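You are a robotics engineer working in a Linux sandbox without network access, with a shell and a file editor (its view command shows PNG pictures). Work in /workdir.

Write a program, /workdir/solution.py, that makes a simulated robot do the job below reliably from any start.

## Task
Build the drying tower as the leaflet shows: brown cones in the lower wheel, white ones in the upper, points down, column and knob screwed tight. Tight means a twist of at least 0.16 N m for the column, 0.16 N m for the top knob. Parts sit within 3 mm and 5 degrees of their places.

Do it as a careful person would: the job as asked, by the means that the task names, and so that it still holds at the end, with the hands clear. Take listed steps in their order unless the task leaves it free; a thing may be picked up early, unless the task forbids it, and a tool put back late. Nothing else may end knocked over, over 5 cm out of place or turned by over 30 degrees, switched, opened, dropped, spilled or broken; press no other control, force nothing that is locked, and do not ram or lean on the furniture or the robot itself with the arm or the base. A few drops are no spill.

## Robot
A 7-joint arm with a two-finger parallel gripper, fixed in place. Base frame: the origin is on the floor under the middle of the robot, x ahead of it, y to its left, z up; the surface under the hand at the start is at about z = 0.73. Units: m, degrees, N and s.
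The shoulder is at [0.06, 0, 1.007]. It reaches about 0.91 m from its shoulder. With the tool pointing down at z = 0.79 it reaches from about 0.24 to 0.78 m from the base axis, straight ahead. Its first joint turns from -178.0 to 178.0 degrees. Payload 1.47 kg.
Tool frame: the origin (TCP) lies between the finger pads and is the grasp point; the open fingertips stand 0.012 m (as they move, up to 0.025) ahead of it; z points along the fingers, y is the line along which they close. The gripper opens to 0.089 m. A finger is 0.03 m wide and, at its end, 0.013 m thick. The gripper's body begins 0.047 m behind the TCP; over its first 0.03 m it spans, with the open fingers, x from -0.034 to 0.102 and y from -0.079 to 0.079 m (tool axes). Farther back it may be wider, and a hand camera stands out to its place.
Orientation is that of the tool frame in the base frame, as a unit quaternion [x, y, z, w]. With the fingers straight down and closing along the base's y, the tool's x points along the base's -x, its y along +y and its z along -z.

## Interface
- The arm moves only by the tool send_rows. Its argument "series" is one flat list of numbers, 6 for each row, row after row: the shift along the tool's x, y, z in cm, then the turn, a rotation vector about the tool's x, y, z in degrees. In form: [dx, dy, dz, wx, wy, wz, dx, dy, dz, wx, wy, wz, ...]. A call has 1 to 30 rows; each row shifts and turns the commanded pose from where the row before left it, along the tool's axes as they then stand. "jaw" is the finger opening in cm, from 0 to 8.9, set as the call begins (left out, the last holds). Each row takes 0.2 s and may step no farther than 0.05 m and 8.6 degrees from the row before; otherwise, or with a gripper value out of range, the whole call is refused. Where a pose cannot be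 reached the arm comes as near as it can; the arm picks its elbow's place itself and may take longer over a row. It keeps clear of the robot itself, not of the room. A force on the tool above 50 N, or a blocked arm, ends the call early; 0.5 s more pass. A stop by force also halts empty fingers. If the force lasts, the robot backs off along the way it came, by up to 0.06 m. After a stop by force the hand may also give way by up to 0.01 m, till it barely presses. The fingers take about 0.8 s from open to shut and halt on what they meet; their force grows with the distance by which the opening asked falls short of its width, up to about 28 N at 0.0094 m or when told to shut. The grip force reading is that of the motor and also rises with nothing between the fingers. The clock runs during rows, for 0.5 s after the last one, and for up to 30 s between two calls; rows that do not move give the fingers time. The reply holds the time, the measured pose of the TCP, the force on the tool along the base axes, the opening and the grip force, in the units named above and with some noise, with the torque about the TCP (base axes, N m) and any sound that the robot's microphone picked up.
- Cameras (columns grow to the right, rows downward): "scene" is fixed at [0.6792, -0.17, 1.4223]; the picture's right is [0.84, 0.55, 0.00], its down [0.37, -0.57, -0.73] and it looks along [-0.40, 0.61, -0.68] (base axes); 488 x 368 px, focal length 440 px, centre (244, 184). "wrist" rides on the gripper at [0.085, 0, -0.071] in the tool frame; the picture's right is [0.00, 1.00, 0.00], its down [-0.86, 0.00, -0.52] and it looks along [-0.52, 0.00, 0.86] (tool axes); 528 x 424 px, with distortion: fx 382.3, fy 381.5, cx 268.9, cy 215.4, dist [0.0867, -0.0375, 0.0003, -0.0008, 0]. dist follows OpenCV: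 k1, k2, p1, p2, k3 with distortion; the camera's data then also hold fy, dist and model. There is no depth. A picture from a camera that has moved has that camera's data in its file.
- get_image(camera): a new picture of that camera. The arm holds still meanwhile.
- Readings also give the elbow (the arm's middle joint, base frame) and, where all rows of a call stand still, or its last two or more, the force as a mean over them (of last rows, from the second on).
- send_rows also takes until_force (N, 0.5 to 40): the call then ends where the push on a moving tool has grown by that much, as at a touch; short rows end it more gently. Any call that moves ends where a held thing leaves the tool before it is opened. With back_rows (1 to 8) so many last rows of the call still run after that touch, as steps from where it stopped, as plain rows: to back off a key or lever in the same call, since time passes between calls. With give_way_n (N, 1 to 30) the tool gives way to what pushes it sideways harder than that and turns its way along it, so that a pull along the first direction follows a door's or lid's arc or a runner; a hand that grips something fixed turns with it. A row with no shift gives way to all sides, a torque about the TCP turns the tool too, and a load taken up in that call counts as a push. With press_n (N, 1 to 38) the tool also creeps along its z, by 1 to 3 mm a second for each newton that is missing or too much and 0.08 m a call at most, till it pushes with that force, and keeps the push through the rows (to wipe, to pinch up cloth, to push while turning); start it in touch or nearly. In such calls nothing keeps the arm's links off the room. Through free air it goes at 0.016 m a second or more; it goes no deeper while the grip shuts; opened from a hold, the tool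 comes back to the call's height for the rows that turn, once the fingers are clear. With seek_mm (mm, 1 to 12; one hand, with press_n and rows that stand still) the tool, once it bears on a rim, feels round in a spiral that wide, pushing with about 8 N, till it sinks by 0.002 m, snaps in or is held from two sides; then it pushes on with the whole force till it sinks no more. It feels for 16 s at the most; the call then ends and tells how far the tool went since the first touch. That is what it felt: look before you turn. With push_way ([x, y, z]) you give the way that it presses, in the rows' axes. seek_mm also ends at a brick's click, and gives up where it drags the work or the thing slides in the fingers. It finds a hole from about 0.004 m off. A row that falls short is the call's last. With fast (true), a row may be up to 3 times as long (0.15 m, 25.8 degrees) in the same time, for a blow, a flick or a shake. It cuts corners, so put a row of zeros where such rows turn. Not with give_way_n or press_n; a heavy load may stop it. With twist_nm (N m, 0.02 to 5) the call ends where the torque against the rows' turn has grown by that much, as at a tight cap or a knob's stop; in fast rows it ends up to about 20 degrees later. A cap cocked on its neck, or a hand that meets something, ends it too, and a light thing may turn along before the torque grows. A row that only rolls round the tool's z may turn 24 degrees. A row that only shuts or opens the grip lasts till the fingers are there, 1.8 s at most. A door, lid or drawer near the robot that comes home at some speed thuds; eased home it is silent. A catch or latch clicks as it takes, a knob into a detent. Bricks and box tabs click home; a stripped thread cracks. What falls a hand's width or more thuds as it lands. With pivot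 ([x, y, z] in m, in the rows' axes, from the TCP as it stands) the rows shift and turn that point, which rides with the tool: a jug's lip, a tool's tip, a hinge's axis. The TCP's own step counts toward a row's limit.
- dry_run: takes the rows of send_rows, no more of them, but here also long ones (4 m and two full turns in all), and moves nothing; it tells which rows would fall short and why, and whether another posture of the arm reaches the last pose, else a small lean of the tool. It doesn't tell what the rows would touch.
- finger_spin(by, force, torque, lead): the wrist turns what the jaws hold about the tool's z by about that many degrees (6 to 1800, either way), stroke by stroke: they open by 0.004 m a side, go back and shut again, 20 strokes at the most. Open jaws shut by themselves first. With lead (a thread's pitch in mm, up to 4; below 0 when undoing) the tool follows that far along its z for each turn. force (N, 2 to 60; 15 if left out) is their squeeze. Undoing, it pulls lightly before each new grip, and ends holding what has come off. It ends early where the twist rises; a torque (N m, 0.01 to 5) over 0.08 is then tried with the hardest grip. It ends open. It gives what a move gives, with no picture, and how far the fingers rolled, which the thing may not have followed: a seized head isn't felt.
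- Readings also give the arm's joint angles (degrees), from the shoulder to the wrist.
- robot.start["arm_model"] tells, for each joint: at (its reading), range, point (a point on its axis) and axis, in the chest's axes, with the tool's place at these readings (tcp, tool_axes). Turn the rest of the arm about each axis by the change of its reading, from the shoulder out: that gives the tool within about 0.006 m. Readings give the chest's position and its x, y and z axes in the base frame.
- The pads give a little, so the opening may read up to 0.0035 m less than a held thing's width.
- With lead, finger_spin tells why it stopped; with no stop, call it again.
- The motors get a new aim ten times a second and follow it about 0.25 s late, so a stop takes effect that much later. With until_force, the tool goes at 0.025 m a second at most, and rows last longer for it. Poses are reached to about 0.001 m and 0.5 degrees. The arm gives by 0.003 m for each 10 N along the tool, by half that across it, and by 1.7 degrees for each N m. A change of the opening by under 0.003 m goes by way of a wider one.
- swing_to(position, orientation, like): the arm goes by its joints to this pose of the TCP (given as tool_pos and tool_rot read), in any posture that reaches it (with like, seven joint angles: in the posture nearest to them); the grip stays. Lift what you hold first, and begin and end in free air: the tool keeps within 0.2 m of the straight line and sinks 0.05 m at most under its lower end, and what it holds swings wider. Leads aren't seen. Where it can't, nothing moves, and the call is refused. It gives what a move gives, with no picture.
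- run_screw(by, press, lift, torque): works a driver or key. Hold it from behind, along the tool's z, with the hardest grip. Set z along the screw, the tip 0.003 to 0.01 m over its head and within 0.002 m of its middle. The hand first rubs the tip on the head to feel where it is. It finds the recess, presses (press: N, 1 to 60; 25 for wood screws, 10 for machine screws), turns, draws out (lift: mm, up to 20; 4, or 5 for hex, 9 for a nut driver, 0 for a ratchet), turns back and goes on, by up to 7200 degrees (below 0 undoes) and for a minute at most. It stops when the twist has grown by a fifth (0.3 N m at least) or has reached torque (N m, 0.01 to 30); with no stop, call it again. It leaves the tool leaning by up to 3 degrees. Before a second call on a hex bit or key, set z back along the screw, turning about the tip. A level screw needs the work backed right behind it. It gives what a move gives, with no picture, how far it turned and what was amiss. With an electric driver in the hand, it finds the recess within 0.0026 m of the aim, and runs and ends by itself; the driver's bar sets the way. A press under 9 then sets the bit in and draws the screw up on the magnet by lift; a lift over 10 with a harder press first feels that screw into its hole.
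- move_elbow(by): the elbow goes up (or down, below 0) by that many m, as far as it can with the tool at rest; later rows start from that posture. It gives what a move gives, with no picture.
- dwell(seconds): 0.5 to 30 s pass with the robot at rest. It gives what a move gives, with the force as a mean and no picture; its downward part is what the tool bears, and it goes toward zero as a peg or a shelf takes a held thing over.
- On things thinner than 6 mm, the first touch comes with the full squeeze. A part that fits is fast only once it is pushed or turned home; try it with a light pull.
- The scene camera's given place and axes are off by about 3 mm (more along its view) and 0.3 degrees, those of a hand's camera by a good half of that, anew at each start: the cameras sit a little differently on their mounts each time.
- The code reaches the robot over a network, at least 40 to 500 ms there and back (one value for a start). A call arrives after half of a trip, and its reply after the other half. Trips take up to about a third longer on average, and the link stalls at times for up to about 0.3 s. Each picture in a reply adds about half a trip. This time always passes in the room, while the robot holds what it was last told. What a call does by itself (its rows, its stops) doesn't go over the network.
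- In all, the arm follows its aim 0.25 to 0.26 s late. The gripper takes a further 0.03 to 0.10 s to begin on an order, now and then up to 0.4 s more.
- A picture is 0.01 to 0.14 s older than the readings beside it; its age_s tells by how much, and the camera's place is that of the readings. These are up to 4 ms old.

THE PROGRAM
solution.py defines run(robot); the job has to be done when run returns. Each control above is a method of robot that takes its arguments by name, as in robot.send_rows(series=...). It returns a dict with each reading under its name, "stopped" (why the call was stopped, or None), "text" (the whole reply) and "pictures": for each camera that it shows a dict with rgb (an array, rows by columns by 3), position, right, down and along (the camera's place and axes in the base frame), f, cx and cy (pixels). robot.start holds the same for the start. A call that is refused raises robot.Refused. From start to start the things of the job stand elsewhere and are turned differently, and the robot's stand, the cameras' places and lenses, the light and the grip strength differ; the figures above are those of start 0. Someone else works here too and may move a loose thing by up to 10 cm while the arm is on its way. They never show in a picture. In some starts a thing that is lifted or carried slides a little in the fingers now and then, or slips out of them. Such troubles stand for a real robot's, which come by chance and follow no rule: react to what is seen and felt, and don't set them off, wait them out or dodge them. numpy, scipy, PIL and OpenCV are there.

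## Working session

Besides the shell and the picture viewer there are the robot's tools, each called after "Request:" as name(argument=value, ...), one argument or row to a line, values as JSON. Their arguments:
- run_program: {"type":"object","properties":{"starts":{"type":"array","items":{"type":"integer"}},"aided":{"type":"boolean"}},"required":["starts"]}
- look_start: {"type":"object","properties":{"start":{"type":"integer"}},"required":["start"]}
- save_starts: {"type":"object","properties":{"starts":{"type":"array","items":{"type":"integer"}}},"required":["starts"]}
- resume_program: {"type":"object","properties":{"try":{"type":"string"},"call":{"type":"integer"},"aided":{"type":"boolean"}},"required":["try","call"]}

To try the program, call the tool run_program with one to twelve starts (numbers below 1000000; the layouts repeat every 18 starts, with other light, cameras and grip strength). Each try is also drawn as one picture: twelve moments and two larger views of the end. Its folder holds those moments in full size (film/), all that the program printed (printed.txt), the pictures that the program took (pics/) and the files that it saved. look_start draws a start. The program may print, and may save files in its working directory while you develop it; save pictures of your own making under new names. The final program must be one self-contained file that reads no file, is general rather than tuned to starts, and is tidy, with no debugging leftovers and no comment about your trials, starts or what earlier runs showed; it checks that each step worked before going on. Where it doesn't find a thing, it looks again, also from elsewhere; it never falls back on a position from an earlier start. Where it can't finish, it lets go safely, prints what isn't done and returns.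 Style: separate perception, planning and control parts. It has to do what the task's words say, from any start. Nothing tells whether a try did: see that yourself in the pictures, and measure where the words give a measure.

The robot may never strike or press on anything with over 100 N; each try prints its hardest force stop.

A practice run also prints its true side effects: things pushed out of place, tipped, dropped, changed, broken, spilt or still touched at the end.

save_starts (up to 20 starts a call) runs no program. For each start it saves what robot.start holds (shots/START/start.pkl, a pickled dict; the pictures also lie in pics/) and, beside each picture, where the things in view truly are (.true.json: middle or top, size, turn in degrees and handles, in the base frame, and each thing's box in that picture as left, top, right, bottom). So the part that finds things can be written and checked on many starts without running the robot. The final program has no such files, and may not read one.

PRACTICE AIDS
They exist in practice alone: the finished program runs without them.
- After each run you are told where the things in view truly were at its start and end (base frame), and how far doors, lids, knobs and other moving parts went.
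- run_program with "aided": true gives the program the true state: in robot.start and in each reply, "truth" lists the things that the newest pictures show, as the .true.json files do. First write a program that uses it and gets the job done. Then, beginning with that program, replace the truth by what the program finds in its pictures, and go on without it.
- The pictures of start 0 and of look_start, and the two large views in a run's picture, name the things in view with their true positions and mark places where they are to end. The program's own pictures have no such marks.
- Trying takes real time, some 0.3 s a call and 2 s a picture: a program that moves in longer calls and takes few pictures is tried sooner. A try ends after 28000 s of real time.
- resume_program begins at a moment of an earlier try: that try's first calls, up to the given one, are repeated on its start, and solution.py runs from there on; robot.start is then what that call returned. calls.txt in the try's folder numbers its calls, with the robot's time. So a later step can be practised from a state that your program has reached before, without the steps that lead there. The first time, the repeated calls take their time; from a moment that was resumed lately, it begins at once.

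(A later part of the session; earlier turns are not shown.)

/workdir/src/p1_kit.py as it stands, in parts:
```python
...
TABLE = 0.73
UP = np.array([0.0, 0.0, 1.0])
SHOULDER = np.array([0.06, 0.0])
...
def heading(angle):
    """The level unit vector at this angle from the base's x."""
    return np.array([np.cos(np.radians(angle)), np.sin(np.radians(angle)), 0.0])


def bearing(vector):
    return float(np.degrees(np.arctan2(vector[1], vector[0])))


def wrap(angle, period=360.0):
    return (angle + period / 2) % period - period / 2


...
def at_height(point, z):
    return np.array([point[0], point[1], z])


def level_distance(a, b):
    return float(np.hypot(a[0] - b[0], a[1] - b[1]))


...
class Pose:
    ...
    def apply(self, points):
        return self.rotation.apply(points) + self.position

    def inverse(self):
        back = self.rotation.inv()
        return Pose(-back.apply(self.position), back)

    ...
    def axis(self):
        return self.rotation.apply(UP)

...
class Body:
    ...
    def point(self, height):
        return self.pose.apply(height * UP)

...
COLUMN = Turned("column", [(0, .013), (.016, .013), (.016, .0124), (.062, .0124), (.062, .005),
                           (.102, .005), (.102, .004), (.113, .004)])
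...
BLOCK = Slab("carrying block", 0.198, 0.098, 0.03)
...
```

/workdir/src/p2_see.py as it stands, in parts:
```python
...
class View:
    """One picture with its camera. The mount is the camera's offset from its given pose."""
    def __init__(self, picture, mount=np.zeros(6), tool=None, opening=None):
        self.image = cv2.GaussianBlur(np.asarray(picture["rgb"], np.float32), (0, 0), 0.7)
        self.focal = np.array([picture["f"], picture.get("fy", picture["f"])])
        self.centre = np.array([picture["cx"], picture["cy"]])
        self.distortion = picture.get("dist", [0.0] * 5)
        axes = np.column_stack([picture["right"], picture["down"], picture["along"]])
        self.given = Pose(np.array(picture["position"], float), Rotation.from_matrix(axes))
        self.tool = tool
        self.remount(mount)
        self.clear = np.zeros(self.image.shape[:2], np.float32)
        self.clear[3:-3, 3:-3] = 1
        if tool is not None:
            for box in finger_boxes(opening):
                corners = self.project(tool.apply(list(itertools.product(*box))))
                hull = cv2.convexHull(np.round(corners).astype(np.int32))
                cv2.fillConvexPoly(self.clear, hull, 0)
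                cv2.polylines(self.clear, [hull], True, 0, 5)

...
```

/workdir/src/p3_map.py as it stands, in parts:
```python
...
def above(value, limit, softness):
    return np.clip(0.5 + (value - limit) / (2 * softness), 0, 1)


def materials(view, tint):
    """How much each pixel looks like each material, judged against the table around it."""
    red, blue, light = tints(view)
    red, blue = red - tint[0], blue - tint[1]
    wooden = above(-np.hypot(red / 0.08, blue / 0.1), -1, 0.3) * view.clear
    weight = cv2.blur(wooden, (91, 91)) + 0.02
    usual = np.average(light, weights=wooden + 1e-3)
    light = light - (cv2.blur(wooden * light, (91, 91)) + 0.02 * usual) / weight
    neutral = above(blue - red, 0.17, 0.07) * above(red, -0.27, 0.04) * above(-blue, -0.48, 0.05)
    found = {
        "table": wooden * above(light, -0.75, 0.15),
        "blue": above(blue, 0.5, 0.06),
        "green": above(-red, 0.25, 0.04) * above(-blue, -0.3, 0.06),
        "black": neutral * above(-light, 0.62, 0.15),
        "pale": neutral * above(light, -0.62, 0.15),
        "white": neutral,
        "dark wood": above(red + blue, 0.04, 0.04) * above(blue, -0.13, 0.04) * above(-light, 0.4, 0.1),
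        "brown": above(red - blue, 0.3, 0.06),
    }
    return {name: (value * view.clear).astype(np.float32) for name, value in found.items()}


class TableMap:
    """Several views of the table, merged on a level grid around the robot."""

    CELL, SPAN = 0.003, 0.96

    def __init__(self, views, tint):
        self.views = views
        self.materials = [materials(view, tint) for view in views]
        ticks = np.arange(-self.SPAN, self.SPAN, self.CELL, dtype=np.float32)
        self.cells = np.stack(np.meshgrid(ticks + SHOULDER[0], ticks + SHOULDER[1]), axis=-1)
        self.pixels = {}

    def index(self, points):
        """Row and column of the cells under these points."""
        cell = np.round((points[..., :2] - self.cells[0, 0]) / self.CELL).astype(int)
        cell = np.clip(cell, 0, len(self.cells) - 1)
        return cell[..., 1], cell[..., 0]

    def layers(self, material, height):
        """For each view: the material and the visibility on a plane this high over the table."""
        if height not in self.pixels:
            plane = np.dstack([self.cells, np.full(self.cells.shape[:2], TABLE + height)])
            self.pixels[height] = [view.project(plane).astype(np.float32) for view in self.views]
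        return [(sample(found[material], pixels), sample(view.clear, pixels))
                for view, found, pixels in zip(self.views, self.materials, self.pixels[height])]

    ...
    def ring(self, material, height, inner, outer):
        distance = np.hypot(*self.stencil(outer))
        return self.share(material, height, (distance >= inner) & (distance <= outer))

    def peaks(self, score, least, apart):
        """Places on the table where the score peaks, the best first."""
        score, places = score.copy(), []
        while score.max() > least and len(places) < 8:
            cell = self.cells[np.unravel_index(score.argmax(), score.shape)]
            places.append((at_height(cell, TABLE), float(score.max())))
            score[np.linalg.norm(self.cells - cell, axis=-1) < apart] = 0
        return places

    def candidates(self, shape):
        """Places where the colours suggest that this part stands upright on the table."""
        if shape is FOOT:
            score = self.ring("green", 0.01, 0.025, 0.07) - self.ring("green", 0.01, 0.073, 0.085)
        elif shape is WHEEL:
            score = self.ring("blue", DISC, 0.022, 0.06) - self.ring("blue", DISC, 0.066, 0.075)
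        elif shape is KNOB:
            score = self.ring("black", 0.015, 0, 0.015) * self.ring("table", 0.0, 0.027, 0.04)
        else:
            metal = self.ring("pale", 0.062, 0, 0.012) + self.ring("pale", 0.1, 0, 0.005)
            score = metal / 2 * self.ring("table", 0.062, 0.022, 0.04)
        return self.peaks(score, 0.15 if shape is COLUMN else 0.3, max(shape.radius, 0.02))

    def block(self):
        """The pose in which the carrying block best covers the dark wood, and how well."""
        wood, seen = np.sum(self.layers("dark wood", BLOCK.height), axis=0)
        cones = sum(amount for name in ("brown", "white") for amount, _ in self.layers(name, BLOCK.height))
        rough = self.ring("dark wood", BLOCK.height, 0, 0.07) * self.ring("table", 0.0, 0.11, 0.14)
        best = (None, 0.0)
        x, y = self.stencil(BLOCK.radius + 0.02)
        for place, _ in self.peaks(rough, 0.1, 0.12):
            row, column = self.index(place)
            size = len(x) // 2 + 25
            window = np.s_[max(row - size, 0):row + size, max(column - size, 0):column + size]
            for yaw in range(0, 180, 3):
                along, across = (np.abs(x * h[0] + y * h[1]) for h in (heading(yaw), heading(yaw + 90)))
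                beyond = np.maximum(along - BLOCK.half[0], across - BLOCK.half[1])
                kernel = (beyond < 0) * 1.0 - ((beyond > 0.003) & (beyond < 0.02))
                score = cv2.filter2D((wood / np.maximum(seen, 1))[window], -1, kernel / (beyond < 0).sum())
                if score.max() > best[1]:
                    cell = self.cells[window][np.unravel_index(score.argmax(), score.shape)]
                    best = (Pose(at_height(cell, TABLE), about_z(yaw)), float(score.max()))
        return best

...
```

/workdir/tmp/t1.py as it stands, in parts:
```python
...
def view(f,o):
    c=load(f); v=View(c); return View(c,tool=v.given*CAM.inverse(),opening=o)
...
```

View /workdir/tmp/m.png

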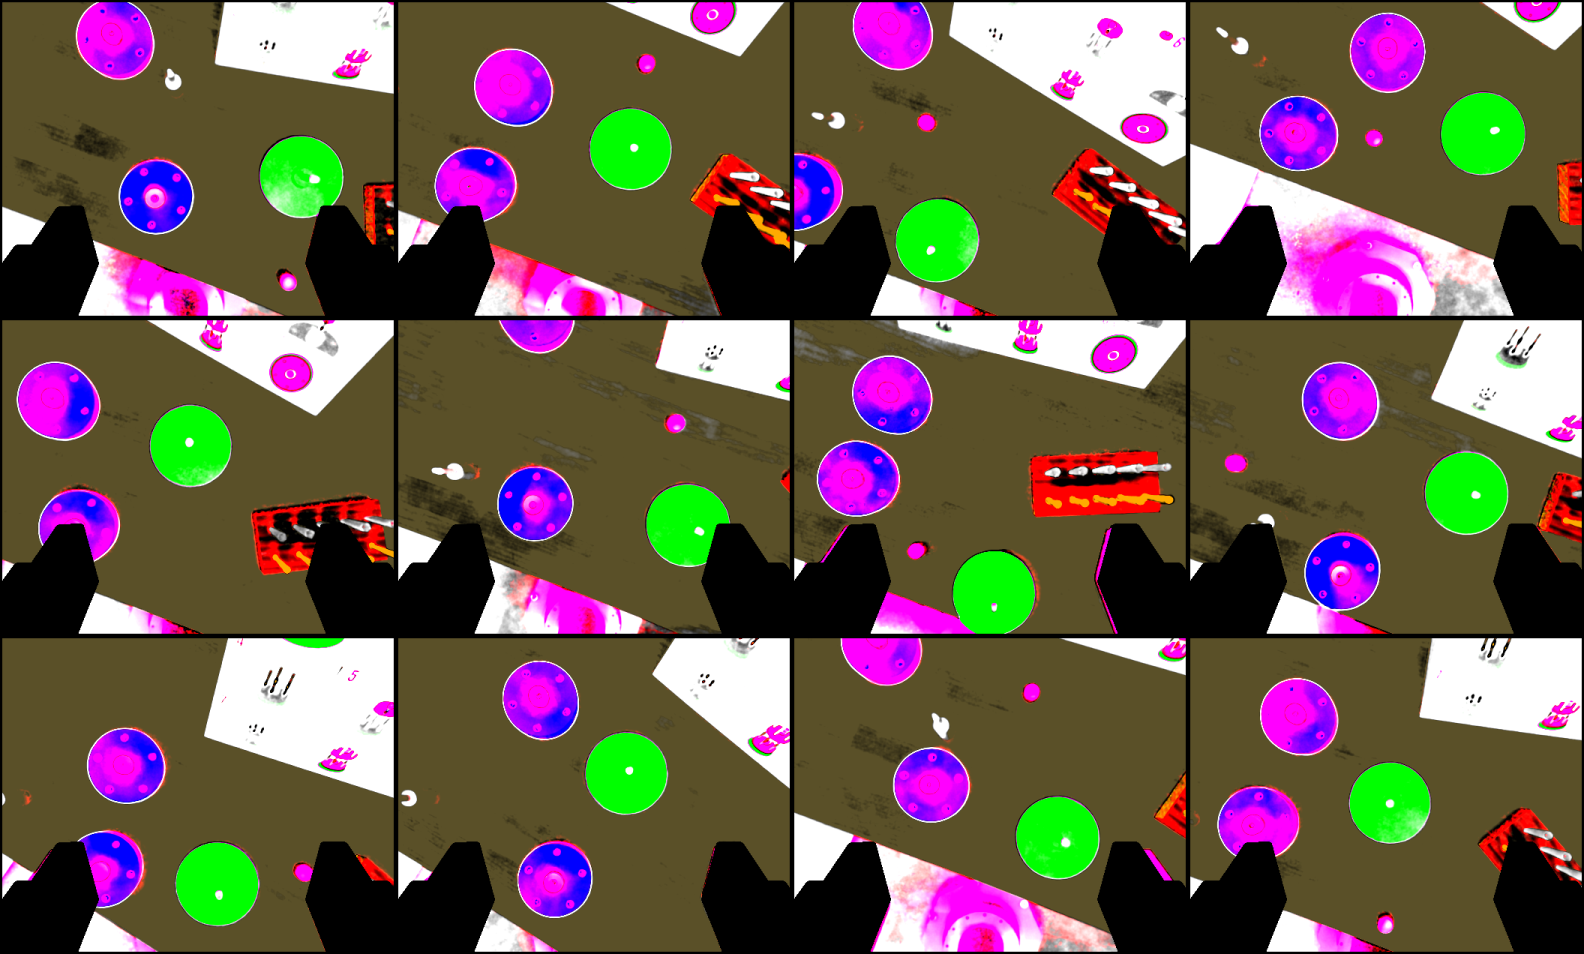

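```bash
cd /workdir; python3 - <<'E'
import re
s=open('src/p3_map.py').read()
s=s.replace('''"dark wood": above(red + blue, 0.04, 0.04) * above(blue, -0.13, 0.04) * above(-light, 0.4, 0.1),''','''"dark wood": above(red, 0.02, 0.03) * above(-light, 0.4, 0.1),''')
s=s.replace('''    CELL, SPAN = 0.003, 0.96
''','''    CELL, SPAN, VIEW_SPAN = 0.003, 0.95, 0.45
''')
s=s.replace('''        ticks = np.arange(-self.SPAN, self.SPAN, self.CELL, dtype=np.float32)
        self.cells = np.stack(np.meshgrid(ticks + SHOULDER[0], ticks + SHOULDER[1]), axis=-1)
''','''        eyes = np.array([view.eye[:2] for view in views])
        low = np.maximum(eyes.min(axis=0) - self.VIEW_SPAN, SHOULDER - self.SPAN)
        high = np.minimum(eyes.max(axis=0) + self.VIEW_SPAN, SHOULDER + self.SPAN)
        self.cells = np.stack(np.meshgrid(*(np.arange(a, b, self.CELL) for a, b in zip(low, high))), axis=-1)
''')
s=s.replace('''        cell = np.clip(cell, 0, len(self.cells) - 1)
''','''        cell = np.clip(cell, 0, np.array(self.cells.shape[1::-1]) - 1)
''')
s=s.replace('''            cell = self.cells[np.unravel_index(score.argmax(), score.shape)]
            places.append((at_height(cell, TABLE), float(score.max())))
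            score[np.linalg.norm(self.cells - cell, axis=-1) < apart] = 0
''','''            row, column = np.unravel_index(score.argmax(), score.shape)
            places.append((at_height(self.cells[row, column], TABLE), float(score.max())))
            cv2.circle(score, (int(column), int(row)), int(apart / self.CELL), 0, -1)
''')
s=s.replace('''self.ring("table", 0.0, 0.027, 0.04)''','''self.ring("table", 0.0, 0.027, 0.04) ** 2''').replace('''self.ring("table", 0.062, 0.022, 0.04)''','''self.ring("table", 0.062, 0.022, 0.04) ** 2''')
s=s.replace('''        cones = sum(amount for name in ("brown", "white") for amount, _ in self.layers(name, BLOCK.height))
''','')
s=s.replace('''self.peaks(score, 0.15 if shape is COLUMN else 0.3, max(shape.radius, 0.02))''','''self.peaks(score, 0.2, max(shape.radius, 0.02))''')
open('src/p3_map.py','w').write(s)
s=open('src/p2_see.py').read()
s=s.replace("cv2.polylines(self.clear, [hull], True, 0, 5)","cv2.polylines(self.clear, [hull], True, 0, 7 if mount.any() else 25)")
open('src/p2_see.py','w').write(s)
E
python3 tmp/t3.py
cat > src/p5_arm.py <<'E'


# ======================================================================================
# Control
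# ======================================================================================

class Setback(Exception):
    """A step did not work out, but the job may go on after a new look at the table."""


class Dropped(Setback):
    """The part has left the fingers."""


class Arm:
    """The robot's calls. Rows are relative, so the commanded pose is tracked here."""

    def __init__(self, robot):
        self.robot = robot
        self.mount = np.zeros(6)
        self.read(robot.start)
        self.commanded, self.exact = self.tool, False

    def read(self, reply):
        self.tool = Pose(np.array(reply["tool_pos"]), Rotation.from_quat(reply["tool_rot"]))
        self.opening = reply["opening"]
        self.force = np.array(reply.get("mean force", reply["force"]))
        self.stopped = reply.get("stopped")
        if self.stopped:
            self.commanded, self.exact = self.tool, False
        if self.stopped and "left the tool" in self.stopped:
            raise Dropped("the part slipped out of the fingers")

    @property
    def aim(self):
        return Aim.of(self.commanded)

    def send(self, poses, **options):
        """Sends the tool through the poses, a row for each. Tells whether it got to the end."""
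        for first in range(0, len(poses), 30):
            series = []
            for pose in poses[first:first + 30]:
                row = self.commanded.inverse() * pose
                series += [*(row.position * 100), *row.rotation.as_rotvec(degrees=True)]
                self.commanded = pose
            self.read(self.robot.send_rows(series=[float(x) for x in series], **options))
            if self.stopped:
                return False
        return True

    def move(self, *aims, step=0.035, **options):
        """Moves through free air by way of the aims, and eases into the last one."""
        way = [self.aim, *aims]
        poses = [a.pose for start, end in zip(way, way[1:]) for a in start.line_to(end, step)]
        before = Aim.of(poses[-2]) if len(poses) > 1 else way[0]
        poses[-1:] = [before.toward(way[-1], share).pose for share in (0.6, 0.85, 0.95, 0.985, 1.0)]
        if not self.send(poses, **options):
            raise Setback(f"a move was stopped: {self.stopped}")

    def feel(self, offset, force, step=0.004):
        """Shifts the tool slowly and stops at a touch. Tells whether it touched."""
        count = max(int(np.ceil(np.linalg.norm(offset) / step)), 1)
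        return not self.send([self.commanded.shifted(offset * (k + 1) / count) for k in range(count)],
                             until_force=force)

    def swing(self, aim):
        """Goes by the joints to the aim with the elbow up; the commanded pose is then exact."""
        pose = aim.pose
        like = [azimuth(aim.position), 10.0, 0.0, 100.0, 0.0, 80.0, -aim.roll]
        self.commanded, self.exact = pose, True
        self.read(self.robot.swing_to(position=pose.position.tolist(),
                                      orientation=pose.rotation.as_quat().tolist(), like=like))

    def grip(self, opening):
        self.send([self.commanded], jaw=opening * 100)

    def look(self):
        picture = self.robot.get_image(camera="wrist")["pictures"]["wrist"]
        return View(picture, self.mount, self.tool, self.opening)
E
cat > src/p4_plan.py <<'E'


# ======================================================================================
# Planning
# ======================================================================================

def azimuth(point):
    return bearing(point[:2] - SHOULDER)


def reach_of(point):
    return level_distance(point, SHOULDER)


@dataclass(frozen=True)
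class Aim:
    """A tool pose with the fingers closing along a level line.

    The roll is the bearing of the camera's side, counted from straight outward.
    The pitch swings the fingers from straight down toward that side.
    """

    position: np.ndarray
    roll: float = 0.0
    pitch: float = 0.0

    @staticmethod
    def of(pose):
        side = bearing(pose.rotation.apply([0.0, 1.0, 0.0])) + 90
        pitch = np.degrees(np.arctan2(pose.axis @ heading(side), -pose.axis[2]))
        return Aim(pose.position, wrap(side - azimuth(pose.position)), float(pitch))

    @property
    def side(self):
        return azimuth(self.position) + self.roll

    @property
    def pose(self):
        return Pose(self.position, Rotation.from_euler("ZYX", [self.side, -self.pitch, 180], degrees=True))

    def shifted(self, offset):
        """The same orientation in the room at another place."""
        position = self.position + offset
        return Aim(position, self.roll + wrap(azimuth(self.position) - azimuth(position)), self.pitch)

    def toward(self, other, share):
        return Aim(self.position + share * (other.position - self.position),
                   self.roll + share * (other.roll - self.roll), self.pitch + share * (other.pitch - self.pitch))

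    def line_to(self, other, step, turn=7.5):
        """Aims on the straight way to the other, no farther apart than the step and the turn."""
        length = np.linalg.norm(other.position - self.position)
        swept = abs(other.roll - self.roll) + np.degrees(length / min(reach_of(self.position), reach_of(other.position)))
        count = max(int(np.ceil(max(length / step, np.hypot(swept, other.pitch - self.pitch) / turn))), 1)
        return [self.toward(other, (k + 1) / count) for k in range(count)]
E
cat > dev/main_data.py <<'E'

def run(robot):
    import json
    a=Arm(robot); K={}
    def upd(r):
        for t in r.get('truth') or []:
            L=K.setdefault(t['name'],[])
            if all(level_distance(t['centre'],x['centre'])>.015 for x in L): L.append(t)
    log=[]
    def pic(tag):
        r=robot.get_image(camera='wrist'); upd(r)
        log.append(dict(tag=tag,pos=a.tool.position.tolist(),rot=a.tool.rotation.as_quat().tolist(),opening=a.opening))
    upd(robot.start)
    c=robot.start['pictures']['scene']; p=np.array(c['position']); al=np.array(c['along']); mid=azimuth(p+al*(TABLE-p[2])/al[2])
    a.move(a.aim.shifted((1.15-a.aim.position[2])*UP))
    for d in(-45,-15,15,45):
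        a.swing(Aim(at_height(SHOULDER+.52*heading(mid+d)[:2],1.2),0,31)); pic('survey')
    f=np.array(K['tower foot'][0]['centre'])
    a.swing(Aim(at_height(f,1.0),-135))
    for roll in(-135,-45,45,135):
        a.move(Aim(at_height(f,.90),roll)); pic('foot')
    def two(q,z,tag,op):
        if reach_of(q)>.69: return
        a.move(a.aim.shifted((.97-a.aim.position[2])*UP))
        u=np.array(q[:2])-SHOULDER; u=SHOULDER+u*min(1,.55/reach_of(q))
        a.move(Aim(at_height(u,.99),60),Aim(at_height(q,z),60),jaw=op); pic(tag)
        a.move(Aim(at_height(q,z),-30)); pic(tag)
    for n,z,op in(('column',.92,4.5),('top knob',.89,4.8),('brown cone',.92,2.4),('white cone',.92,2.4),('cone wheel',.90,5)):
        T=sorted(K.get(n,[]),key=lambda t:reach_of(t['centre']))
        for t in T[:1]: two(t['centre'],z,n,op)
    json.dump(dict(log=log,K=K),open('log.json','w'))
E
cat src/p1_kit.py src/p2_see.py src/p3_map.py src/p4_plan.py src/p5_arm.py dev/main_data.py > solution.py
```

```text
1 | foot 0.91/0.51:2 | wheel 0.95/0.48:2 0.92/0.57:4 0.25/0.25:497 0.23/0.19:499 | knob 0.60/0.48:5 0.35/0.26:78 0.35/0.24:65 0.26/0.24:67 | column 0.88/0.48:3 0.51/0.23:17 0.42/0.19:460 0.39/0.22:369 | block 0.43 3 -2 5.0
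2 | foot 0.95/0.49:2 | wheel 0.97/0.64:3 0.97/0.62:3 0.52/0.27:361 0.24/0.20:939 | knob 0.86/0.45:3 0.38/0.28:423 0.28/0.24:9 0.27/0.12:410 | column 0.80/0.59:4 0.50/0.46:10 0.34/0.23:1171 0.33/0.09:390 | block 0.69 4 2 4.9
3 | foot 0.95/0.67:3 | wheel 0.96/0.62:2 0.94/0.57:2 0.21/0.22:1003 | knob 0.77/0.60:2 0.40/0.26:316 0.31/0.27:547 0.24/0.37:1090 | column 0.78/0.55:1 0.43/0.23:1036 0.40/0.07:583 0.38/0.26:1037 | block 0.61 5 1 4.5
4 | foot 0.96/0.72:2 | wheel 0.97/0.79:2 0.97/0.70:2 0.34/0.29:271 | knob 0.80/0.72:2 0.25/0.24:9 0.24/0.46:6 0.22/0.23:11 | column 0.76/0.60:2 0.40/0.10:498 0.37/0.16:503 0.36/0.05:365 | block 0.58 2 -1 4.2
5 | foot 0.95/0.52:1 | wheel 0.97/0.74:1 0.96/0.69:1 0.21/0.28:392 | knob 0.77/0.56:2 0.32/0.27:480 0.32/0.21:776 0.22/0.25:798 | column 0.86/0.40:2 0.47/0.20:1144 0.46/0.34:20 0.45/0.23:1142 | block 0.65 5 1 5.3
6 | foot 0.95/0.73:1 | wheel 0.95/0.71:1 0.65/0.33:10 | knob 0.86/0.66:2 0.34/0.35:353 0.25/0.28:339 0.22/0.15:30 | column 0.84/0.61:1 0.39/0.18:339 0.34/0.21:348 0.33/0.12:656 | block 0.74 2 -1 4.2
7 | foot 0.96/0.65:5 | wheel 0.96/0.46:3 0.95/0.54:4 0.28/0.31:376 0.22/0.28:964 | knob 0.60/0.47:5 0.29/0.37:1021 | column 0.97/0.48:3 0.43/0.35:13 0.36/0.22:1161 0.33/0.26:1256 | block 0.74 7 1 4.9
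8 | foot 0.95/0.63:2 | wheel 0.97/0.69:1 0.97/0.69:1 | knob 0.84/0.59:1 0.30/0.27:630 0.26/0.23:592 0.26/0.24:651 | column 0.95/0.53:1 0.51/0.28:7 0.30/0.21:318 0.30/0.13:295 | block 0.51 6 -2 6.2
9 | foot 0.96/0.71:3 0.23/0.24:481 | wheel 0.99/0.69:3 0.98/0.77:2 | knob 0.85/0.67:3 0.22/0.32:6 0.22/0.30:10 | column 0.99/0.59:3 0.38/0.28:321 0.36/0.20:696 0.35/0.21:25 | block 0.60 3 -1 4.7
10 | foot 0.95/0.60:2 | wheel 0.97/0.79:3 0.95/0.70:2 | knob 0.62/0.84:3 0.24/0.50:7 0.23/0.26:17 | column 0.87/0.59:3 0.58/0.42:547 0.36/0.29:418 0.35/0.27:678  3.0
11 | foot 0.95/0.56:5 | wheel 0.98/0.52:3 0.93/0.51:3 0.21/0.12:60 | knob 0.87/0.55:4 | column 0.80/0.45:3 0.38/0.07:221 0.38/0.06:403 0.36/0.27:26 | block 0.63 5 -2 4.2
12 | foot 0.93/0.61:1 | wheel 0.95/0.58:1 0.95/0.64:2 0.26/0.34:543 0.24/0.24:989 | knob 0.59/0.67:1 0.38/0.30:55 0.36/0.28:286 0.26/0.27:314 | column 0.98/0.56:1 0.39/0.20:359 0.38/0.22:777 0.37/0.25:413 | block 0.53 5 2 4.3
```

Request:
run_program(
  starts=[18,19,21,23,25,27,28,31,32,33,34,35],
  aided=true,
)

```text
start 18: the program ran to its end; ended at 83 s after 43 calls; force stops 0; side effects: none; picture: runs/013_start18/film.png
truly, at the start (base frame, m): tower foot middle [0.254, 0.35, 0.765], turned -80.0 degrees; cone wheel middle [0.414, 0.527, 0.75], turned -33.0 degrees; cone wheel middle [0.229, 0.634, 0.75], turned -43.0 degrees; brown cone middle [0.431, 0.297, 0.78], turned -41.0 degrees; brown cone middle [0.46, 0.272, 0.78], turned -41.0 degrees; brown cone middle [0.489, 0.248, 0.78], turned -41.0 degrees; brown cone middle [0.517, 0.223, 0.78], turned -41.0 degrees; brown cone middle [0.546, 0.198, 0.78], turned -41.0 degrees; white cone middle [0.46, 0.331, 0.78], turned -41.0 degrees; white cone middle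 [0.489, 0.307, 0.78], turned -41.0 degrees; white cone middle [0.518, 0.282, 0.78], turned -41.0 degrees; white cone middle [0.547, 0.257, 0.78], turned -41.0 degrees; white cone middle [0.576, 0.233, 0.78], turned -41.0 degrees; column middle [0.031, 0.634, 0.786], turned -31.0 degrees; top knob middle [0.163, 0.55, 0.741], turned -73.0 degrees; carrying block middle [0.503, 0.265, 0.745], turned -41.0 degrees
truly, at the end (base frame, m): tower foot middle [0.254, 0.35, 0.765], turned -80.0 degrees; cone wheel middle [0.414, 0.527, 0.75], turned -33.0 degrees; cone wheel middle [0.229, 0.634, 0.75], turned -43.0 degrees; brown cone middle [0.431, 0.297, 0.78], turned -41.0 degrees; brown cone middle [0.46, 0.272, 0.78], turned -41.0 degrees; brown cone middle [0.489, 0.248, 0.78], turned -41.0 degrees; brown cone middle [0.517, 0.223, 0.78], turned -41.0 degrees; brown cone middle [0.546, 0.198, 0.78], turned -41.0 degrees; white cone middle [0.46, 0.331, 0.78], turned -41.0 degrees; white cone middle [0.489, 0.307, 0.78], turned -41.0 degrees; white cone middle [0.518, 0.282, 0.78], turned -41.0 degrees; white cone middle [0.547, 0.257, 0.78], turned -41.0 degrees; white cone middle [0.576, 0.233, 0.78], turned -41.0 degrees; column middle [0.031, 0.634, 0.786], turned -31.0 degrees; top knob middle [0.163, 0.55, 0.741], turned -73.0 degrees; leaflet middle [0.623, 0.596, 0.863], turned -46.0 degrees

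start 19: the program ran to its end; ended at 85 s after 43 calls; force stops 0; side effects: none; picture: runs/013_start19/film.png
truly, at the start (base frame, m): tower foot middle [0.422, 0.397, 0.765], turned 44.0 degrees; cone wheel middle [0.186, 0.464, 0.75], turned -124.0 degrees; cone wheel middle [0.23, 0.728, 0.75], turned 163.0 degrees; brown cone middle [0.507, 0.267, 0.78], turned -22.0 degrees; brown cone middle [0.542, 0.252, 0.78], turned -22.0 degrees; brown cone middle [0.578, 0.238, 0.78], turned -22.0 degrees; brown cone middle [0.613, 0.224, 0.78], turned -22.0 degrees; brown cone middle [0.648, 0.209, 0.78], turned -22.0 degrees; white cone middle [0.524, 0.308, 0.78], turned -22.0 degrees; white cone middle [0.559, 0.294, 0.78], turned -22.0 degrees; white cone middle [0.595, 0.28, 0.78], turned -22.0 degrees; white cone middle [0.63, 0.265, 0.78], turned -22.0 degrees; white cone middle [0.665, 0.251, 0.78], turned -22.0 degrees; column middle [0.287, 0.616, 0.786], turned -71.0 degrees; top knob middle [0.329, 0.248, 0.741], turned -8.0 degrees; carrying block middle [0.586, 0.259, 0.745], turned -22.0 degrees
truly, at the end (base frame, m): tower foot middle [0.422, 0.397, 0.765], turned 44.0 degrees; cone wheel middle [0.186, 0.464, 0.75], turned -124.0 degrees; cone wheel middle [0.23, 0.728, 0.75], turned 163.0 degrees; brown cone middle [0.507, 0.267, 0.78], turned -22.0 degrees; brown cone middle [0.542, 0.252, 0.78], turned -22.0 degrees; brown cone middle [0.578, 0.238, 0.78], turned -22.0 degrees; brown cone middle [0.613, 0.224, 0.78], turned -22.0 degrees; brown cone middle [0.648, 0.209, 0.78], turned -22.0 degrees; column middle [0.287, 0.616, 0.786], turned -71.0 degrees; top knob middle [0.329, 0.248, 0.741], turned -8.0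 degrees; leaflet middle [0.593, 0.594, 0.863], turned -34.0 degrees

start 21: the program ran to its end; ended at 86 s after 43 calls; force stops 0; side effects: none; picture: runs/013_start21/film.png
truly, at the start (base frame, m): tower foot middle [0.138, 0.406, 0.765], turned 21.0 degrees; cone wheel middle [-0.03, 0.572, 0.75], turned -164.0 degrees; cone wheel middle [0.217, 0.752, 0.75], turned -132.0 degrees; brown cone middle [0.379, 0.39, 0.78], turned -61.0 degrees; brown cone middle [0.397, 0.356, 0.78], turned -61.0 degrees; brown cone middle [0.416, 0.323, 0.78], turned -61.0 degrees; brown cone middle [0.434, 0.29, 0.78], turned -61.0 degrees; brown cone middle [0.453, 0.256, 0.78], turned -61.0 degrees; white cone middle [0.418, 0.411, 0.78], turned -61.0 degrees; white cone middle [0.437, 0.378, 0.78], turned -61.0 degrees; white cone middle [0.455, 0.345, 0.78], turned -61.0 degrees; white cone middle [0.474, 0.311, 0.78], turned -61.0 degrees; white cone middle [0.492, 0.278, 0.78], turned -61.0 degrees; column middle [0.09, 0.639, 0.786], turned -30.0 degrees; top knob middle [0.202, 0.593, 0.741], turned -70.0 degrees; carrying block middle [0.435, 0.334, 0.745], turned -61.0 degrees
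truly, at the end (base frame, m): tower foot middle [0.138, 0.406, 0.765], turned 21.0 degrees; cone wheel middle [-0.03, 0.572, 0.75], turned -164.0 degrees; cone wheel middle [0.217, 0.752, 0.75], turned -132.0 degrees; brown cone middle [0.379, 0.39, 0.78], turned -61.0 degrees; brown cone middle [0.397, 0.356, 0.78], turned -61.0 degrees; brown cone middle [0.416, 0.323, 0.78], turned -61.0 degrees; brown cone middle [0.434, 0.29, 0.78], turned -61.0 degrees; brown cone middle [0.453, 0.256, 0.78], turned -61.0 degrees; white cone middle [0.418, 0.411, 0.78], turned -61.0 degrees; white cone middle [0.437, 0.378, 0.78], turned -61.0 degrees; white cone middle [0.455, 0.345, 0.78], turned -61.0 degrees; white cone middle [0.474, 0.311, 0.78], turned -61.0 degrees; white cone middle [0.492, 0.278, 0.78], turned -61.0 degrees; column middle [0.09, 0.639, 0.786], turned -30.0 degrees; top knob middle [0.202, 0.593, 0.741], turned -70.0 degrees

start 23: the program ran to its end; ended at 76 s after 38 calls; force stops 0; side effects: none; picture: runs/013_start23/film.png
truly, at the start (base frame, m): tower foot middle [0.284, 0.549, 0.765], turned -69.0 degrees; cone wheel middle [0.063, 0.5, 0.75], turned 110.0 degrees; cone wheel middle [0.117, 0.7, 0.75], turned 29.0 degrees; brown cone middle [0.335, 0.327, 0.78], turned -16.0 degrees; brown cone middle [0.372, 0.316, 0.78], turned -16.0 degrees; brown cone middle [0.408, 0.306, 0.78], turned -16.0 degrees; brown cone middle [0.445, 0.295, 0.78], turned -16.0 degrees; brown cone middle [0.481, 0.284, 0.78], turned -16.0 degrees; white cone middle [0.348, 0.37, 0.78], turned -16.0 degrees; white cone middle [0.385, 0.36, 0.78], turned -16.0 degrees; white cone middle [0.421, 0.349, 0.78], turned -16.0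 degrees; white cone middle [0.457, 0.338, 0.78], turned -16.0 degrees; white cone middle [0.494, 0.328, 0.78], turned -16.0 degrees; column middle [-0.118, 0.651, 0.786], turned -61.0 degrees; top knob middle [-0.047, 0.728, 0.741], turned 102.0 degrees; carrying block middle [0.415, 0.327, 0.745], turned -16.0 degrees
truly, at the end (base frame, m): tower foot middle [0.284, 0.549, 0.765], turned -69.0 degrees; cone wheel middle [0.063, 0.5, 0.75], turned 110.0 degrees; cone wheel middle [0.117, 0.7, 0.75], turned 29.0 degrees; column middle [-0.118, 0.651, 0.786], turned -61.0 degrees; top knob middle [-0.047, 0.728, 0.741], turned 102.0 degrees; carrying block middle [0.415, 0.327, 0.745], turned -16.0 degrees

start 25: the program ran to its end; ended at 89 s after 43 calls; force stops 0; side effects: none; picture: runs/013_start25/film.png
truly, at the start (base frame, m): tower foot middle [0.203, 0.311, 0.765], turned -74.0 degrees; cone wheel middle [0.079, 0.577, 0.75], turned -126.0 degrees; cone wheel middle [0.186, 0.679, 0.75], turned -133.0 degrees; brown cone middle [0.349, 0.417, 0.78], turned -22.0 degrees; brown cone middle [0.384, 0.403, 0.78], turned -22.0 degrees; brown cone middle [0.419, 0.389, 0.78], turned -22.0 degrees; brown cone middle [0.455, 0.375, 0.78], turned -22.0 degrees; brown cone middle [0.49, 0.361, 0.78], turned -22.0 degrees; white cone middle [0.365, 0.459, 0.78], turned -22.0 degrees; white cone middle [0.4, 0.445, 0.78], turned -22.0 degrees; white cone middle [0.436, 0.431, 0.78], turned -22.0 degrees; white cone middle [0.471, 0.417, 0.78], turned -22.0 degrees; white cone middle [0.506, 0.403, 0.78], turned -22.0 degrees; column middle [-0.086, 0.641, 0.786], turned -67.0 degrees; top knob middle [0.115, 0.43, 0.741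], turned 38.0 degrees; carrying block middle [0.427, 0.41, 0.745], turned -22.0 degrees
truly, at the end (base frame, m): tower foot middle [0.203, 0.311, 0.765], turned -74.0 degrees; cone wheel middle [0.079, 0.577, 0.75], turned -126.0 degrees; cone wheel middle [0.186, 0.679, 0.75], turned -133.0 degrees; brown cone middle [0.349, 0.417, 0.78], turned -22.0 degrees; brown cone middle [0.384, 0.403, 0.78], turned -22.0 degrees; brown cone middle [0.419, 0.389, 0.78], turned -22.0 degrees; brown cone middle [0.455, 0.375, 0.78], turned -22.0 degrees; brown cone middle [0.49, 0.361, 0.78], turned -22.0 degrees; white cone middle [0.365, 0.459, 0.78], turned -22.0 degrees; white cone middle [0.4, 0.445, 0.78], turned -22.0 degrees; white cone middle [0.436, 0.431, 0.78], turned -22.0 degrees; white cone middle [0.471, 0.417, 0.78], turned -22.0 degrees; white cone middle [0.506, 0.403, 0.78], turned -22.0 degrees; column middle [-0.086, 0.641, 0.786], turned -67.0 degrees; top knob middle [0.115, 0.43, 0.741], turned 38.0 degrees; carrying block middle [0.427, 0.41, 0.745], turned -22.0 degrees

start 27: the program ran to its end; ended at 106 s after 43 calls; force stops 0; side effects: none; picture: runs/013_start27/film.png
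truly, at the start (base frame, m): tower foot middle [0.401, 0.19, 0.765], turned -89.0 degrees; cone wheel middle [0.324, 0.361, 0.75], turned -67.0 degrees; cone wheel middle [0.485, 0.422, 0.75], turned 179.0 degrees; brown cone middle [0.497, 0.008, 0.78], turned -98.0 degrees; brown cone middle [0.491, -0.03, 0.78], turned -98.0 degrees; brown cone middle [0.486, -0.068, 0.78], turned -98.0 degrees; brown cone middle [0.48, -0.105, 0.78], turned -98.0 degrees; brown cone middle [0.475, -0.143, 0.78], turned -98.0 degrees; white cone middle [0.541, 0.001, 0.78], turned -98.0 degrees; white cone middle [0.536, -0.037, 0.78], turned -98.0 degrees; white cone middle [0.53, -0.074, 0.78], turned -98.0 degrees; white cone middle [0.525, -0.112, 0.78], turned -98.0 degrees; white cone middle [0.519, -0.149, 0.78], turned -98.0 degrees; column middle [0.345, 0.54, 0.786], turned -128.0 degrees; top knob middle [0.497, 0.082, 0.741], turned 119.0 degrees; catch tray middle [0.39, -0.555, 0.745], turned -90.0 degrees
truly, at the end (base frame, m): tower foot middle [0.401, 0.19, 0.765], turned -89.0 degrees; cone wheel middle [0.324, 0.361, 0.75], turned -67.0 degrees; cone wheel middle [0.485, 0.422, 0.75], turned 179.0 degrees; brown cone middle [0.497, 0.008, 0.78], turned -98.0 degrees; brown cone middle [0.491, -0.03, 0.78], turned -98.0 degrees; brown cone middle [0.486, -0.068, 0.78], turned -98.0 degrees; white cone middle [0.541, 0.001, 0.78], turned -98.0 degrees; white cone middle [0.536, -0.037, 0.78], turned -98.0 degrees; column middle [0.345, 0.54, 0.786], turned -128.0 degrees

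start 28: the program ran to its end; ended at 89 s after 43 calls; force stops 0; side effects: none; picture: runs/013_start28/film.png
truly, at the start (base frame, m): tower foot middle [0.568, 0.272, 0.765], turned 14.0 degrees; cone wheel middle [0.356, 0.276, 0.75], turned -43.0 degrees; cone wheel middle [0.592, 0.455, 0.75], turned -82.0 degrees; brown cone middle [0.473, -0.071, 0.78], turned -94.0 degrees; brown cone middle [0.471, -0.109, 0.78], turned -94.0 degrees; brown cone middle [0.468, -0.147, 0.78], turned -94.0 degrees; brown cone middle [0.466, -0.184, 0.78], turned -94.0 degrees; brown cone middle [0.463, -0.222, 0.78], turned -94.0 degrees; white cone middle [0.518, -0.074, 0.78], turned -94.0 degrees; white cone middle [0.515, -0.111, 0.78], turned -94.0 degrees; white cone middle [0.513, -0.149, 0.78], turned -94.0 degrees; white cone middle [0.511, -0.187, 0.78], turned -94.0 degrees; white cone middle [0.508, -0.225, 0.78], turned -94.0 degrees; top knob middle [0.522, 0.007, 0.741], turned -62.0 degrees; carrying block middle [0.491, -0.148, 0.745], turned -94.0 degrees; blue bearing block middle [0.5, -0.575, 0.74], turned -90.0 degrees
truly, at the end (base frame, m): tower foot middle [0.568, 0.272, 0.765], turned 14.0 degrees; cone wheel middle [0.356, 0.276, 0.75], turned -43.0 degrees; cone wheel middle [0.592, 0.455, 0.75], turned -82.0 degrees; brown cone middle [0.473, -0.071, 0.78], turned -94.0 degrees; brown cone middle [0.471, -0.109, 0.78], turned -94.0 degrees; brown cone middle [0.468, -0.147, 0.78], turned -94.0 degrees; brown cone middle [0.466, -0.184, 0.78], turned -94.0 degrees; brown cone middle [0.463, -0.222, 0.78], turned -94.0 degrees; white cone middle [0.518, -0.074, 0.78], turned -94.0 degrees; white cone middle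 [0.515, -0.111, 0.78], turned -94.0 degrees; white cone middle [0.513, -0.149, 0.78], turned -94.0 degrees; white cone middle [0.511, -0.187, 0.78], turned -94.0 degrees; white cone middle [0.508, -0.225, 0.78], turned -94.0 degrees; top knob middle [0.522, 0.007, 0.741], turned -62.0 degrees

start 31: the program ran to its end; ended at 103 s after 43 calls; force stops 0; side effects: none; picture: runs/013_start31/film.png
truly, at the start (base frame, m): tower foot middle [0.369, 0.369, 0.765], turned 39.0 degrees; cone wheel middle [0.158, 0.413, 0.75], turned -21.0 degrees; cone wheel middle [0.236, 0.598, 0.75], turned -43.0 degrees; brown cone middle [0.404, 0.185, 0.78], turned -27.0 degrees; brown cone middle [0.438, 0.168, 0.78], turned -27.0 degrees; brown cone middle [0.472, 0.151, 0.78], turned -27.0 degrees; brown cone middle [0.505, 0.133, 0.78], turned -27.0 degrees; brown cone middle [0.539, 0.116, 0.78], turned -27.0 degrees; white cone middle [0.424, 0.225, 0.78], turned -27.0 degrees; white cone middle [0.458, 0.208, 0.78], turned -27.0 degrees; white cone middle [0.492, 0.191, 0.78], turned -27.0 degrees; white cone middle [0.526, 0.173, 0.78], turned -27.0 degrees; white cone middle [0.56, 0.156, 0.78], turned -27.0 degrees; column middle [0.022, 0.547, 0.786], turned -43.0 degrees; top knob middle [0.235, 0.316, 0.741], turned -171.0 degrees; carrying block middle [0.482, 0.171, 0.745], turned -27.0 degrees
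truly, at the end (base frame, m): tower foot middle [0.369, 0.369, 0.765], turned 39.0 degrees; cone wheel middle [0.158, 0.413, 0.75], turned -21.0 degrees; cone wheel middle [0.236, 0.598, 0.75], turned -43.0 degrees; brown cone middle [0.404, 0.185, 0.78], turned -27.0 degrees; brown cone middle [0.438, 0.168, 0.78], turned -27.0 degrees; brown cone middle [0.472, 0.151, 0.78], turned -27.0 degrees; column middle [0.022, 0.547, 0.786], turned -43.0 degrees; top knob middle [0.235, 0.316, 0.741], turned -171.0 degrees; carrying block middle [0.482, 0.171, 0.745], turned -27.0 degrees

start 32: the program ran to its end; ended at 74 s after 38 calls; force stops 0; side effects: none; picture: runs/013_start32/film.png
truly, at the start (base frame, m): tower foot middle [0.342, 0.452, 0.765], turned -46.0 degrees; cone wheel middle [0.16, 0.562, 0.75], turned -135.0 degrees; cone wheel middle [0.376, 0.672, 0.75], turned 37.0 degrees; brown cone middle [0.479, 0.396, 0.78], turned -58.0 degrees; brown cone middle [0.499, 0.364, 0.78], turned -58.0 degrees; brown cone middle [0.519, 0.331, 0.78], turned -58.0 degrees; brown cone middle [0.539, 0.299, 0.78], turned -58.0 degrees; brown cone middle [0.559, 0.267, 0.78], turned -58.0 degrees; white cone middle [0.517, 0.42, 0.78], turned -58.0 degrees; white cone middle [0.537, 0.387, 0.78], turned -58.0 degrees; white cone middle [0.557, 0.355, 0.78], turned -58.0 degrees; white cone middle [0.577, 0.323, 0.78], turned -58.0 degrees; white cone middle [0.597, 0.291, 0.78], turned -58.0 degrees; column middle [0.249, 0.761, 0.786], turned -69.0 degrees; top knob middle [0.259, 0.374, 0.741], turned -125.0 degrees; carrying block middle [0.538, 0.343, 0.745], turned -58.0 degrees
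truly, at the end (base frame, m): tower foot middle [0.342, 0.452, 0.765], turned -46.0 degrees; cone wheel middle [0.16, 0.562, 0.75], turned -135.0 degrees; cone wheel middle [0.376, 0.672, 0.75], turned 37.0 degrees; brown cone middle [0.479, 0.396, 0.78], turned -58.0 degrees; brown cone middle [0.499, 0.364, 0.78], turned -58.0 degrees; brown cone middle [0.519, 0.331, 0.78], turned -58.0 degrees; brown cone middle [0.539, 0.299, 0.78], turned -58.0 degrees; brown cone middle [0.559, 0.267, 0.78], turned -58.0 degrees; white cone middle [0.517, 0.42, 0.78], turned -58.0 degrees; white cone middle [0.537, 0.387, 0.78], turned -58.0 degrees; white cone middle [0.557, 0.355, 0.78], turned -58.0 degrees; white cone middle [0.577, 0.323, 0.78], turned -58.0 degrees; white cone middle [0.597, 0.291, 0.78], turned -58.0 degrees; column middle [0.249, 0.761, 0.786], turned -69.0 degrees; top knob middle [0.259, 0.374, 0.741], turned -125.0 degrees

start 33: the program ran to its end; ended at 72 s after 38 calls; force stops 0; side effects: none; picture: runs/013_start33/film.png
truly, at the start (base frame, m): tower foot middle [0.297, 0.327, 0.765], turned -42.0 degrees; cone wheel middle [0.191, 0.466, 0.75], turned -89.0 degrees; cone wheel middle [0.3, 0.669, 0.75], turned 13.0 degrees; brown cone middle [0.41, 0.44, 0.78], turned -50.0 degrees; brown cone middle [0.434, 0.411, 0.78], turned -50.0 degrees; brown cone middle [0.459, 0.382, 0.78], turned -50.0 degrees; brown cone middle [0.483, 0.352, 0.78], turned -50.0 degrees; brown cone middle [0.508, 0.323, 0.78], turned -50.0 degrees; white cone middle [0.444, 0.469, 0.78], turned -50.0 degrees; white cone middle [0.469, 0.44, 0.78], turned -50.0 degrees; white cone middle [0.493, 0.411, 0.78], turned -50.0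 degrees; white cone middle [0.518, 0.382, 0.78], turned -50.0 degrees; white cone middle [0.542, 0.352, 0.78], turned -50.0 degrees; column middle [0.11, 0.72, 0.786], turned -61.0 degrees; top knob middle [0.411, 0.574, 0.741], turned -59.0 degrees; carrying block middle [0.476, 0.396, 0.745], turned -50.0 degrees
truly, at the end (base frame, m): tower foot middle [0.297, 0.327, 0.765], turned -42.0 degrees; cone wheel middle [0.191, 0.466, 0.75], turned -89.0 degrees; cone wheel middle [0.3, 0.669, 0.75], turned 13.0 degrees; brown cone middle [0.41, 0.44, 0.78], turned -50.0 degrees; brown cone middle [0.434, 0.411, 0.78], turned -50.0 degrees; brown cone middle [0.459, 0.382, 0.78], turned -50.0 degrees; brown cone middle [0.483, 0.352, 0.78], turned -50.0 degrees; brown cone middle [0.508, 0.323, 0.78], turned -50.0 degrees; white cone middle [0.444, 0.469, 0.78], turned -50.0 degrees; white cone middle [0.469, 0.44, 0.78], turned -50.0 degrees; white cone middle [0.493, 0.411, 0.78], turned -50.0 degrees; white cone middle [0.518, 0.382, 0.78], turned -50.0 degrees; white cone middle [0.542, 0.352, 0.78], turned -50.0 degrees; column middle [0.11, 0.72, 0.786], turned -61.0 degrees; top knob middle [0.411, 0.574, 0.741], turned -59.0 degrees; carrying block middle [0.476, 0.396, 0.745], turned -50.0 degrees

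start 34: the program ran to its end; ended at 93 s after 43 calls; force stops 0; side effects: none; picture: runs/013_start34/film.png
truly, at the start (base frame, m): tower foot middle [0.336, 0.023, 0.765], turned -173.0 degrees; cone wheel middle [0.564, 0.319, 0.75], turned -7.0 degrees; brown cone middle [0.467, -0.055, 0.78], turned -88.0 degrees; brown cone middle [0.468, -0.093, 0.78], turned -88.0 degrees; brown cone middle [0.47, -0.131, 0.78], turned -88.0 degrees; brown cone middle [0.471, -0.169, 0.78], turned -88.0 degrees; brown cone middle [0.473, -0.207, 0.78], turned -88.0 degrees; white cone middle [0.512, -0.053, 0.78], turned -88.0 degrees; white cone middle [0.513, -0.091, 0.78], turned -88.0 degrees; white cone middle [0.515, -0.129, 0.78], turned -88.0 degrees; white cone middle [0.516, -0.167, 0.78], turned -88.0 degrees; white cone middle [0.518, -0.205, 0.78], turned -88.0 degrees; top knob middle [0.585, -0.034, 0.741], turned -31.0 degrees; carrying block middle [0.492, -0.13, 0.745], turned -88.0 degrees
truly, at the end (base frame, m): tower foot middle [0.336, 0.023, 0.765], turned -173.0 degrees; cone wheel middle [0.411, 0.265, 0.75], turned 94.0 degrees; cone wheel middle [0.564, 0.319, 0.75], turned -7.0 degrees; brown cone middle [0.467, -0.055, 0.78], turned -88.0 degrees; brown cone middle [0.468, -0.093, 0.78], turned -88.0 degrees; brown cone middle [0.47, -0.131, 0.78], turned -88.0 degrees; brown cone middle [0.471, -0.169, 0.78], turned -88.0 degrees; brown cone middle [0.473, -0.207, 0.78], turned -88.0 degrees; white cone middle [0.512, -0.053, 0.78], turned -88.0 degrees; white cone middle [0.513, -0.091, 0.78], turned -88.0 degrees; white cone middle [0.515, -0.129, 0.78], turned -88.0 degrees; white cone middle [0.516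, -0.167, 0.78], turned -88.0 degrees; white cone middle [0.518, -0.205, 0.78], turned -88.0 degrees; column middle [0.337, 0.404, 0.786], turned -106.0 degrees; top knob middle [0.585, -0.034, 0.741], turned -31.0 degrees; carrying block middle [0.492, -0.13, 0.745], turned -88.0 degrees

start 35: the program ran to its end; ended at 88 s after 43 calls; force stops 0; side effects: none; picture: runs/013_start35/film.png
truly, at the start (base frame, m): tower foot middle [0.391, 0.458, 0.765], turned -128.0 degrees; cone wheel middle [0.205, 0.575, 0.75], turned 47.0 degrees; cone wheel middle [0.276, 0.745, 0.75], turned -120.0 degrees; brown cone middle [0.43, 0.275, 0.78], turned -39.0 degrees; brown cone middle [0.46, 0.251, 0.78], turned -39.0 degrees; brown cone middle [0.489, 0.227, 0.78], turned -39.0 degrees; brown cone middle [0.519, 0.204, 0.78], turned -39.0 degrees; brown cone middle [0.549, 0.18, 0.78], turned -39.0 degrees; white cone middle [0.458, 0.31, 0.78], turned -39.0 degrees; white cone middle [0.488, 0.286, 0.78], turned -39.0 degrees; white cone middle [0.517, 0.262, 0.78], turned -39.0 degrees; white cone middle [0.547, 0.239, 0.78], turned -39.0 degrees; white cone middle [0.577, 0.215, 0.78], turned -39.0 degrees; column middle [0.033, 0.66, 0.786], turned -79.0 degrees; top knob middle [0.43, 0.582, 0.741], turned -152.0 degrees; carrying block middle [0.503, 0.245, 0.745], turned -39.0 degrees
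truly, at the end (base frame, m): tower foot middle [0.391, 0.458, 0.765], turned -128.0 degrees; cone wheel middle [0.205, 0.575, 0.75], turned 47.0 degrees; cone wheel middle [0.276, 0.745, 0.75], turned -120.0 degrees; brown cone middle [0.43, 0.275, 0.78], turned -39.0 degrees; brown cone middle [0.46, 0.251, 0.78], turned -39.0 degrees; brown cone middle [0.489, 0.227, 0.78], turned -39.0 degrees; brown cone middle [0.519, 0.204, 0.78], turned -39.0 degrees; brown cone middle [0.549, 0.18, 0.78], turned -39.0 degrees; white cone middle [0.458, 0.31, 0.78], turned -39.0 degrees; white cone middle [0.488, 0.286, 0.78], turned -39.0 degrees; white cone middle [0.517, 0.262, 0.78], turned -39.0 degrees; white cone middle [0.547, 0.239, 0.78], turned -39.0 degrees; white cone middle [0.577, 0.215, 0.78], turned -39.0 degrees; column middle [0.033, 0.66, 0.786], turned -79.0 degrees
```

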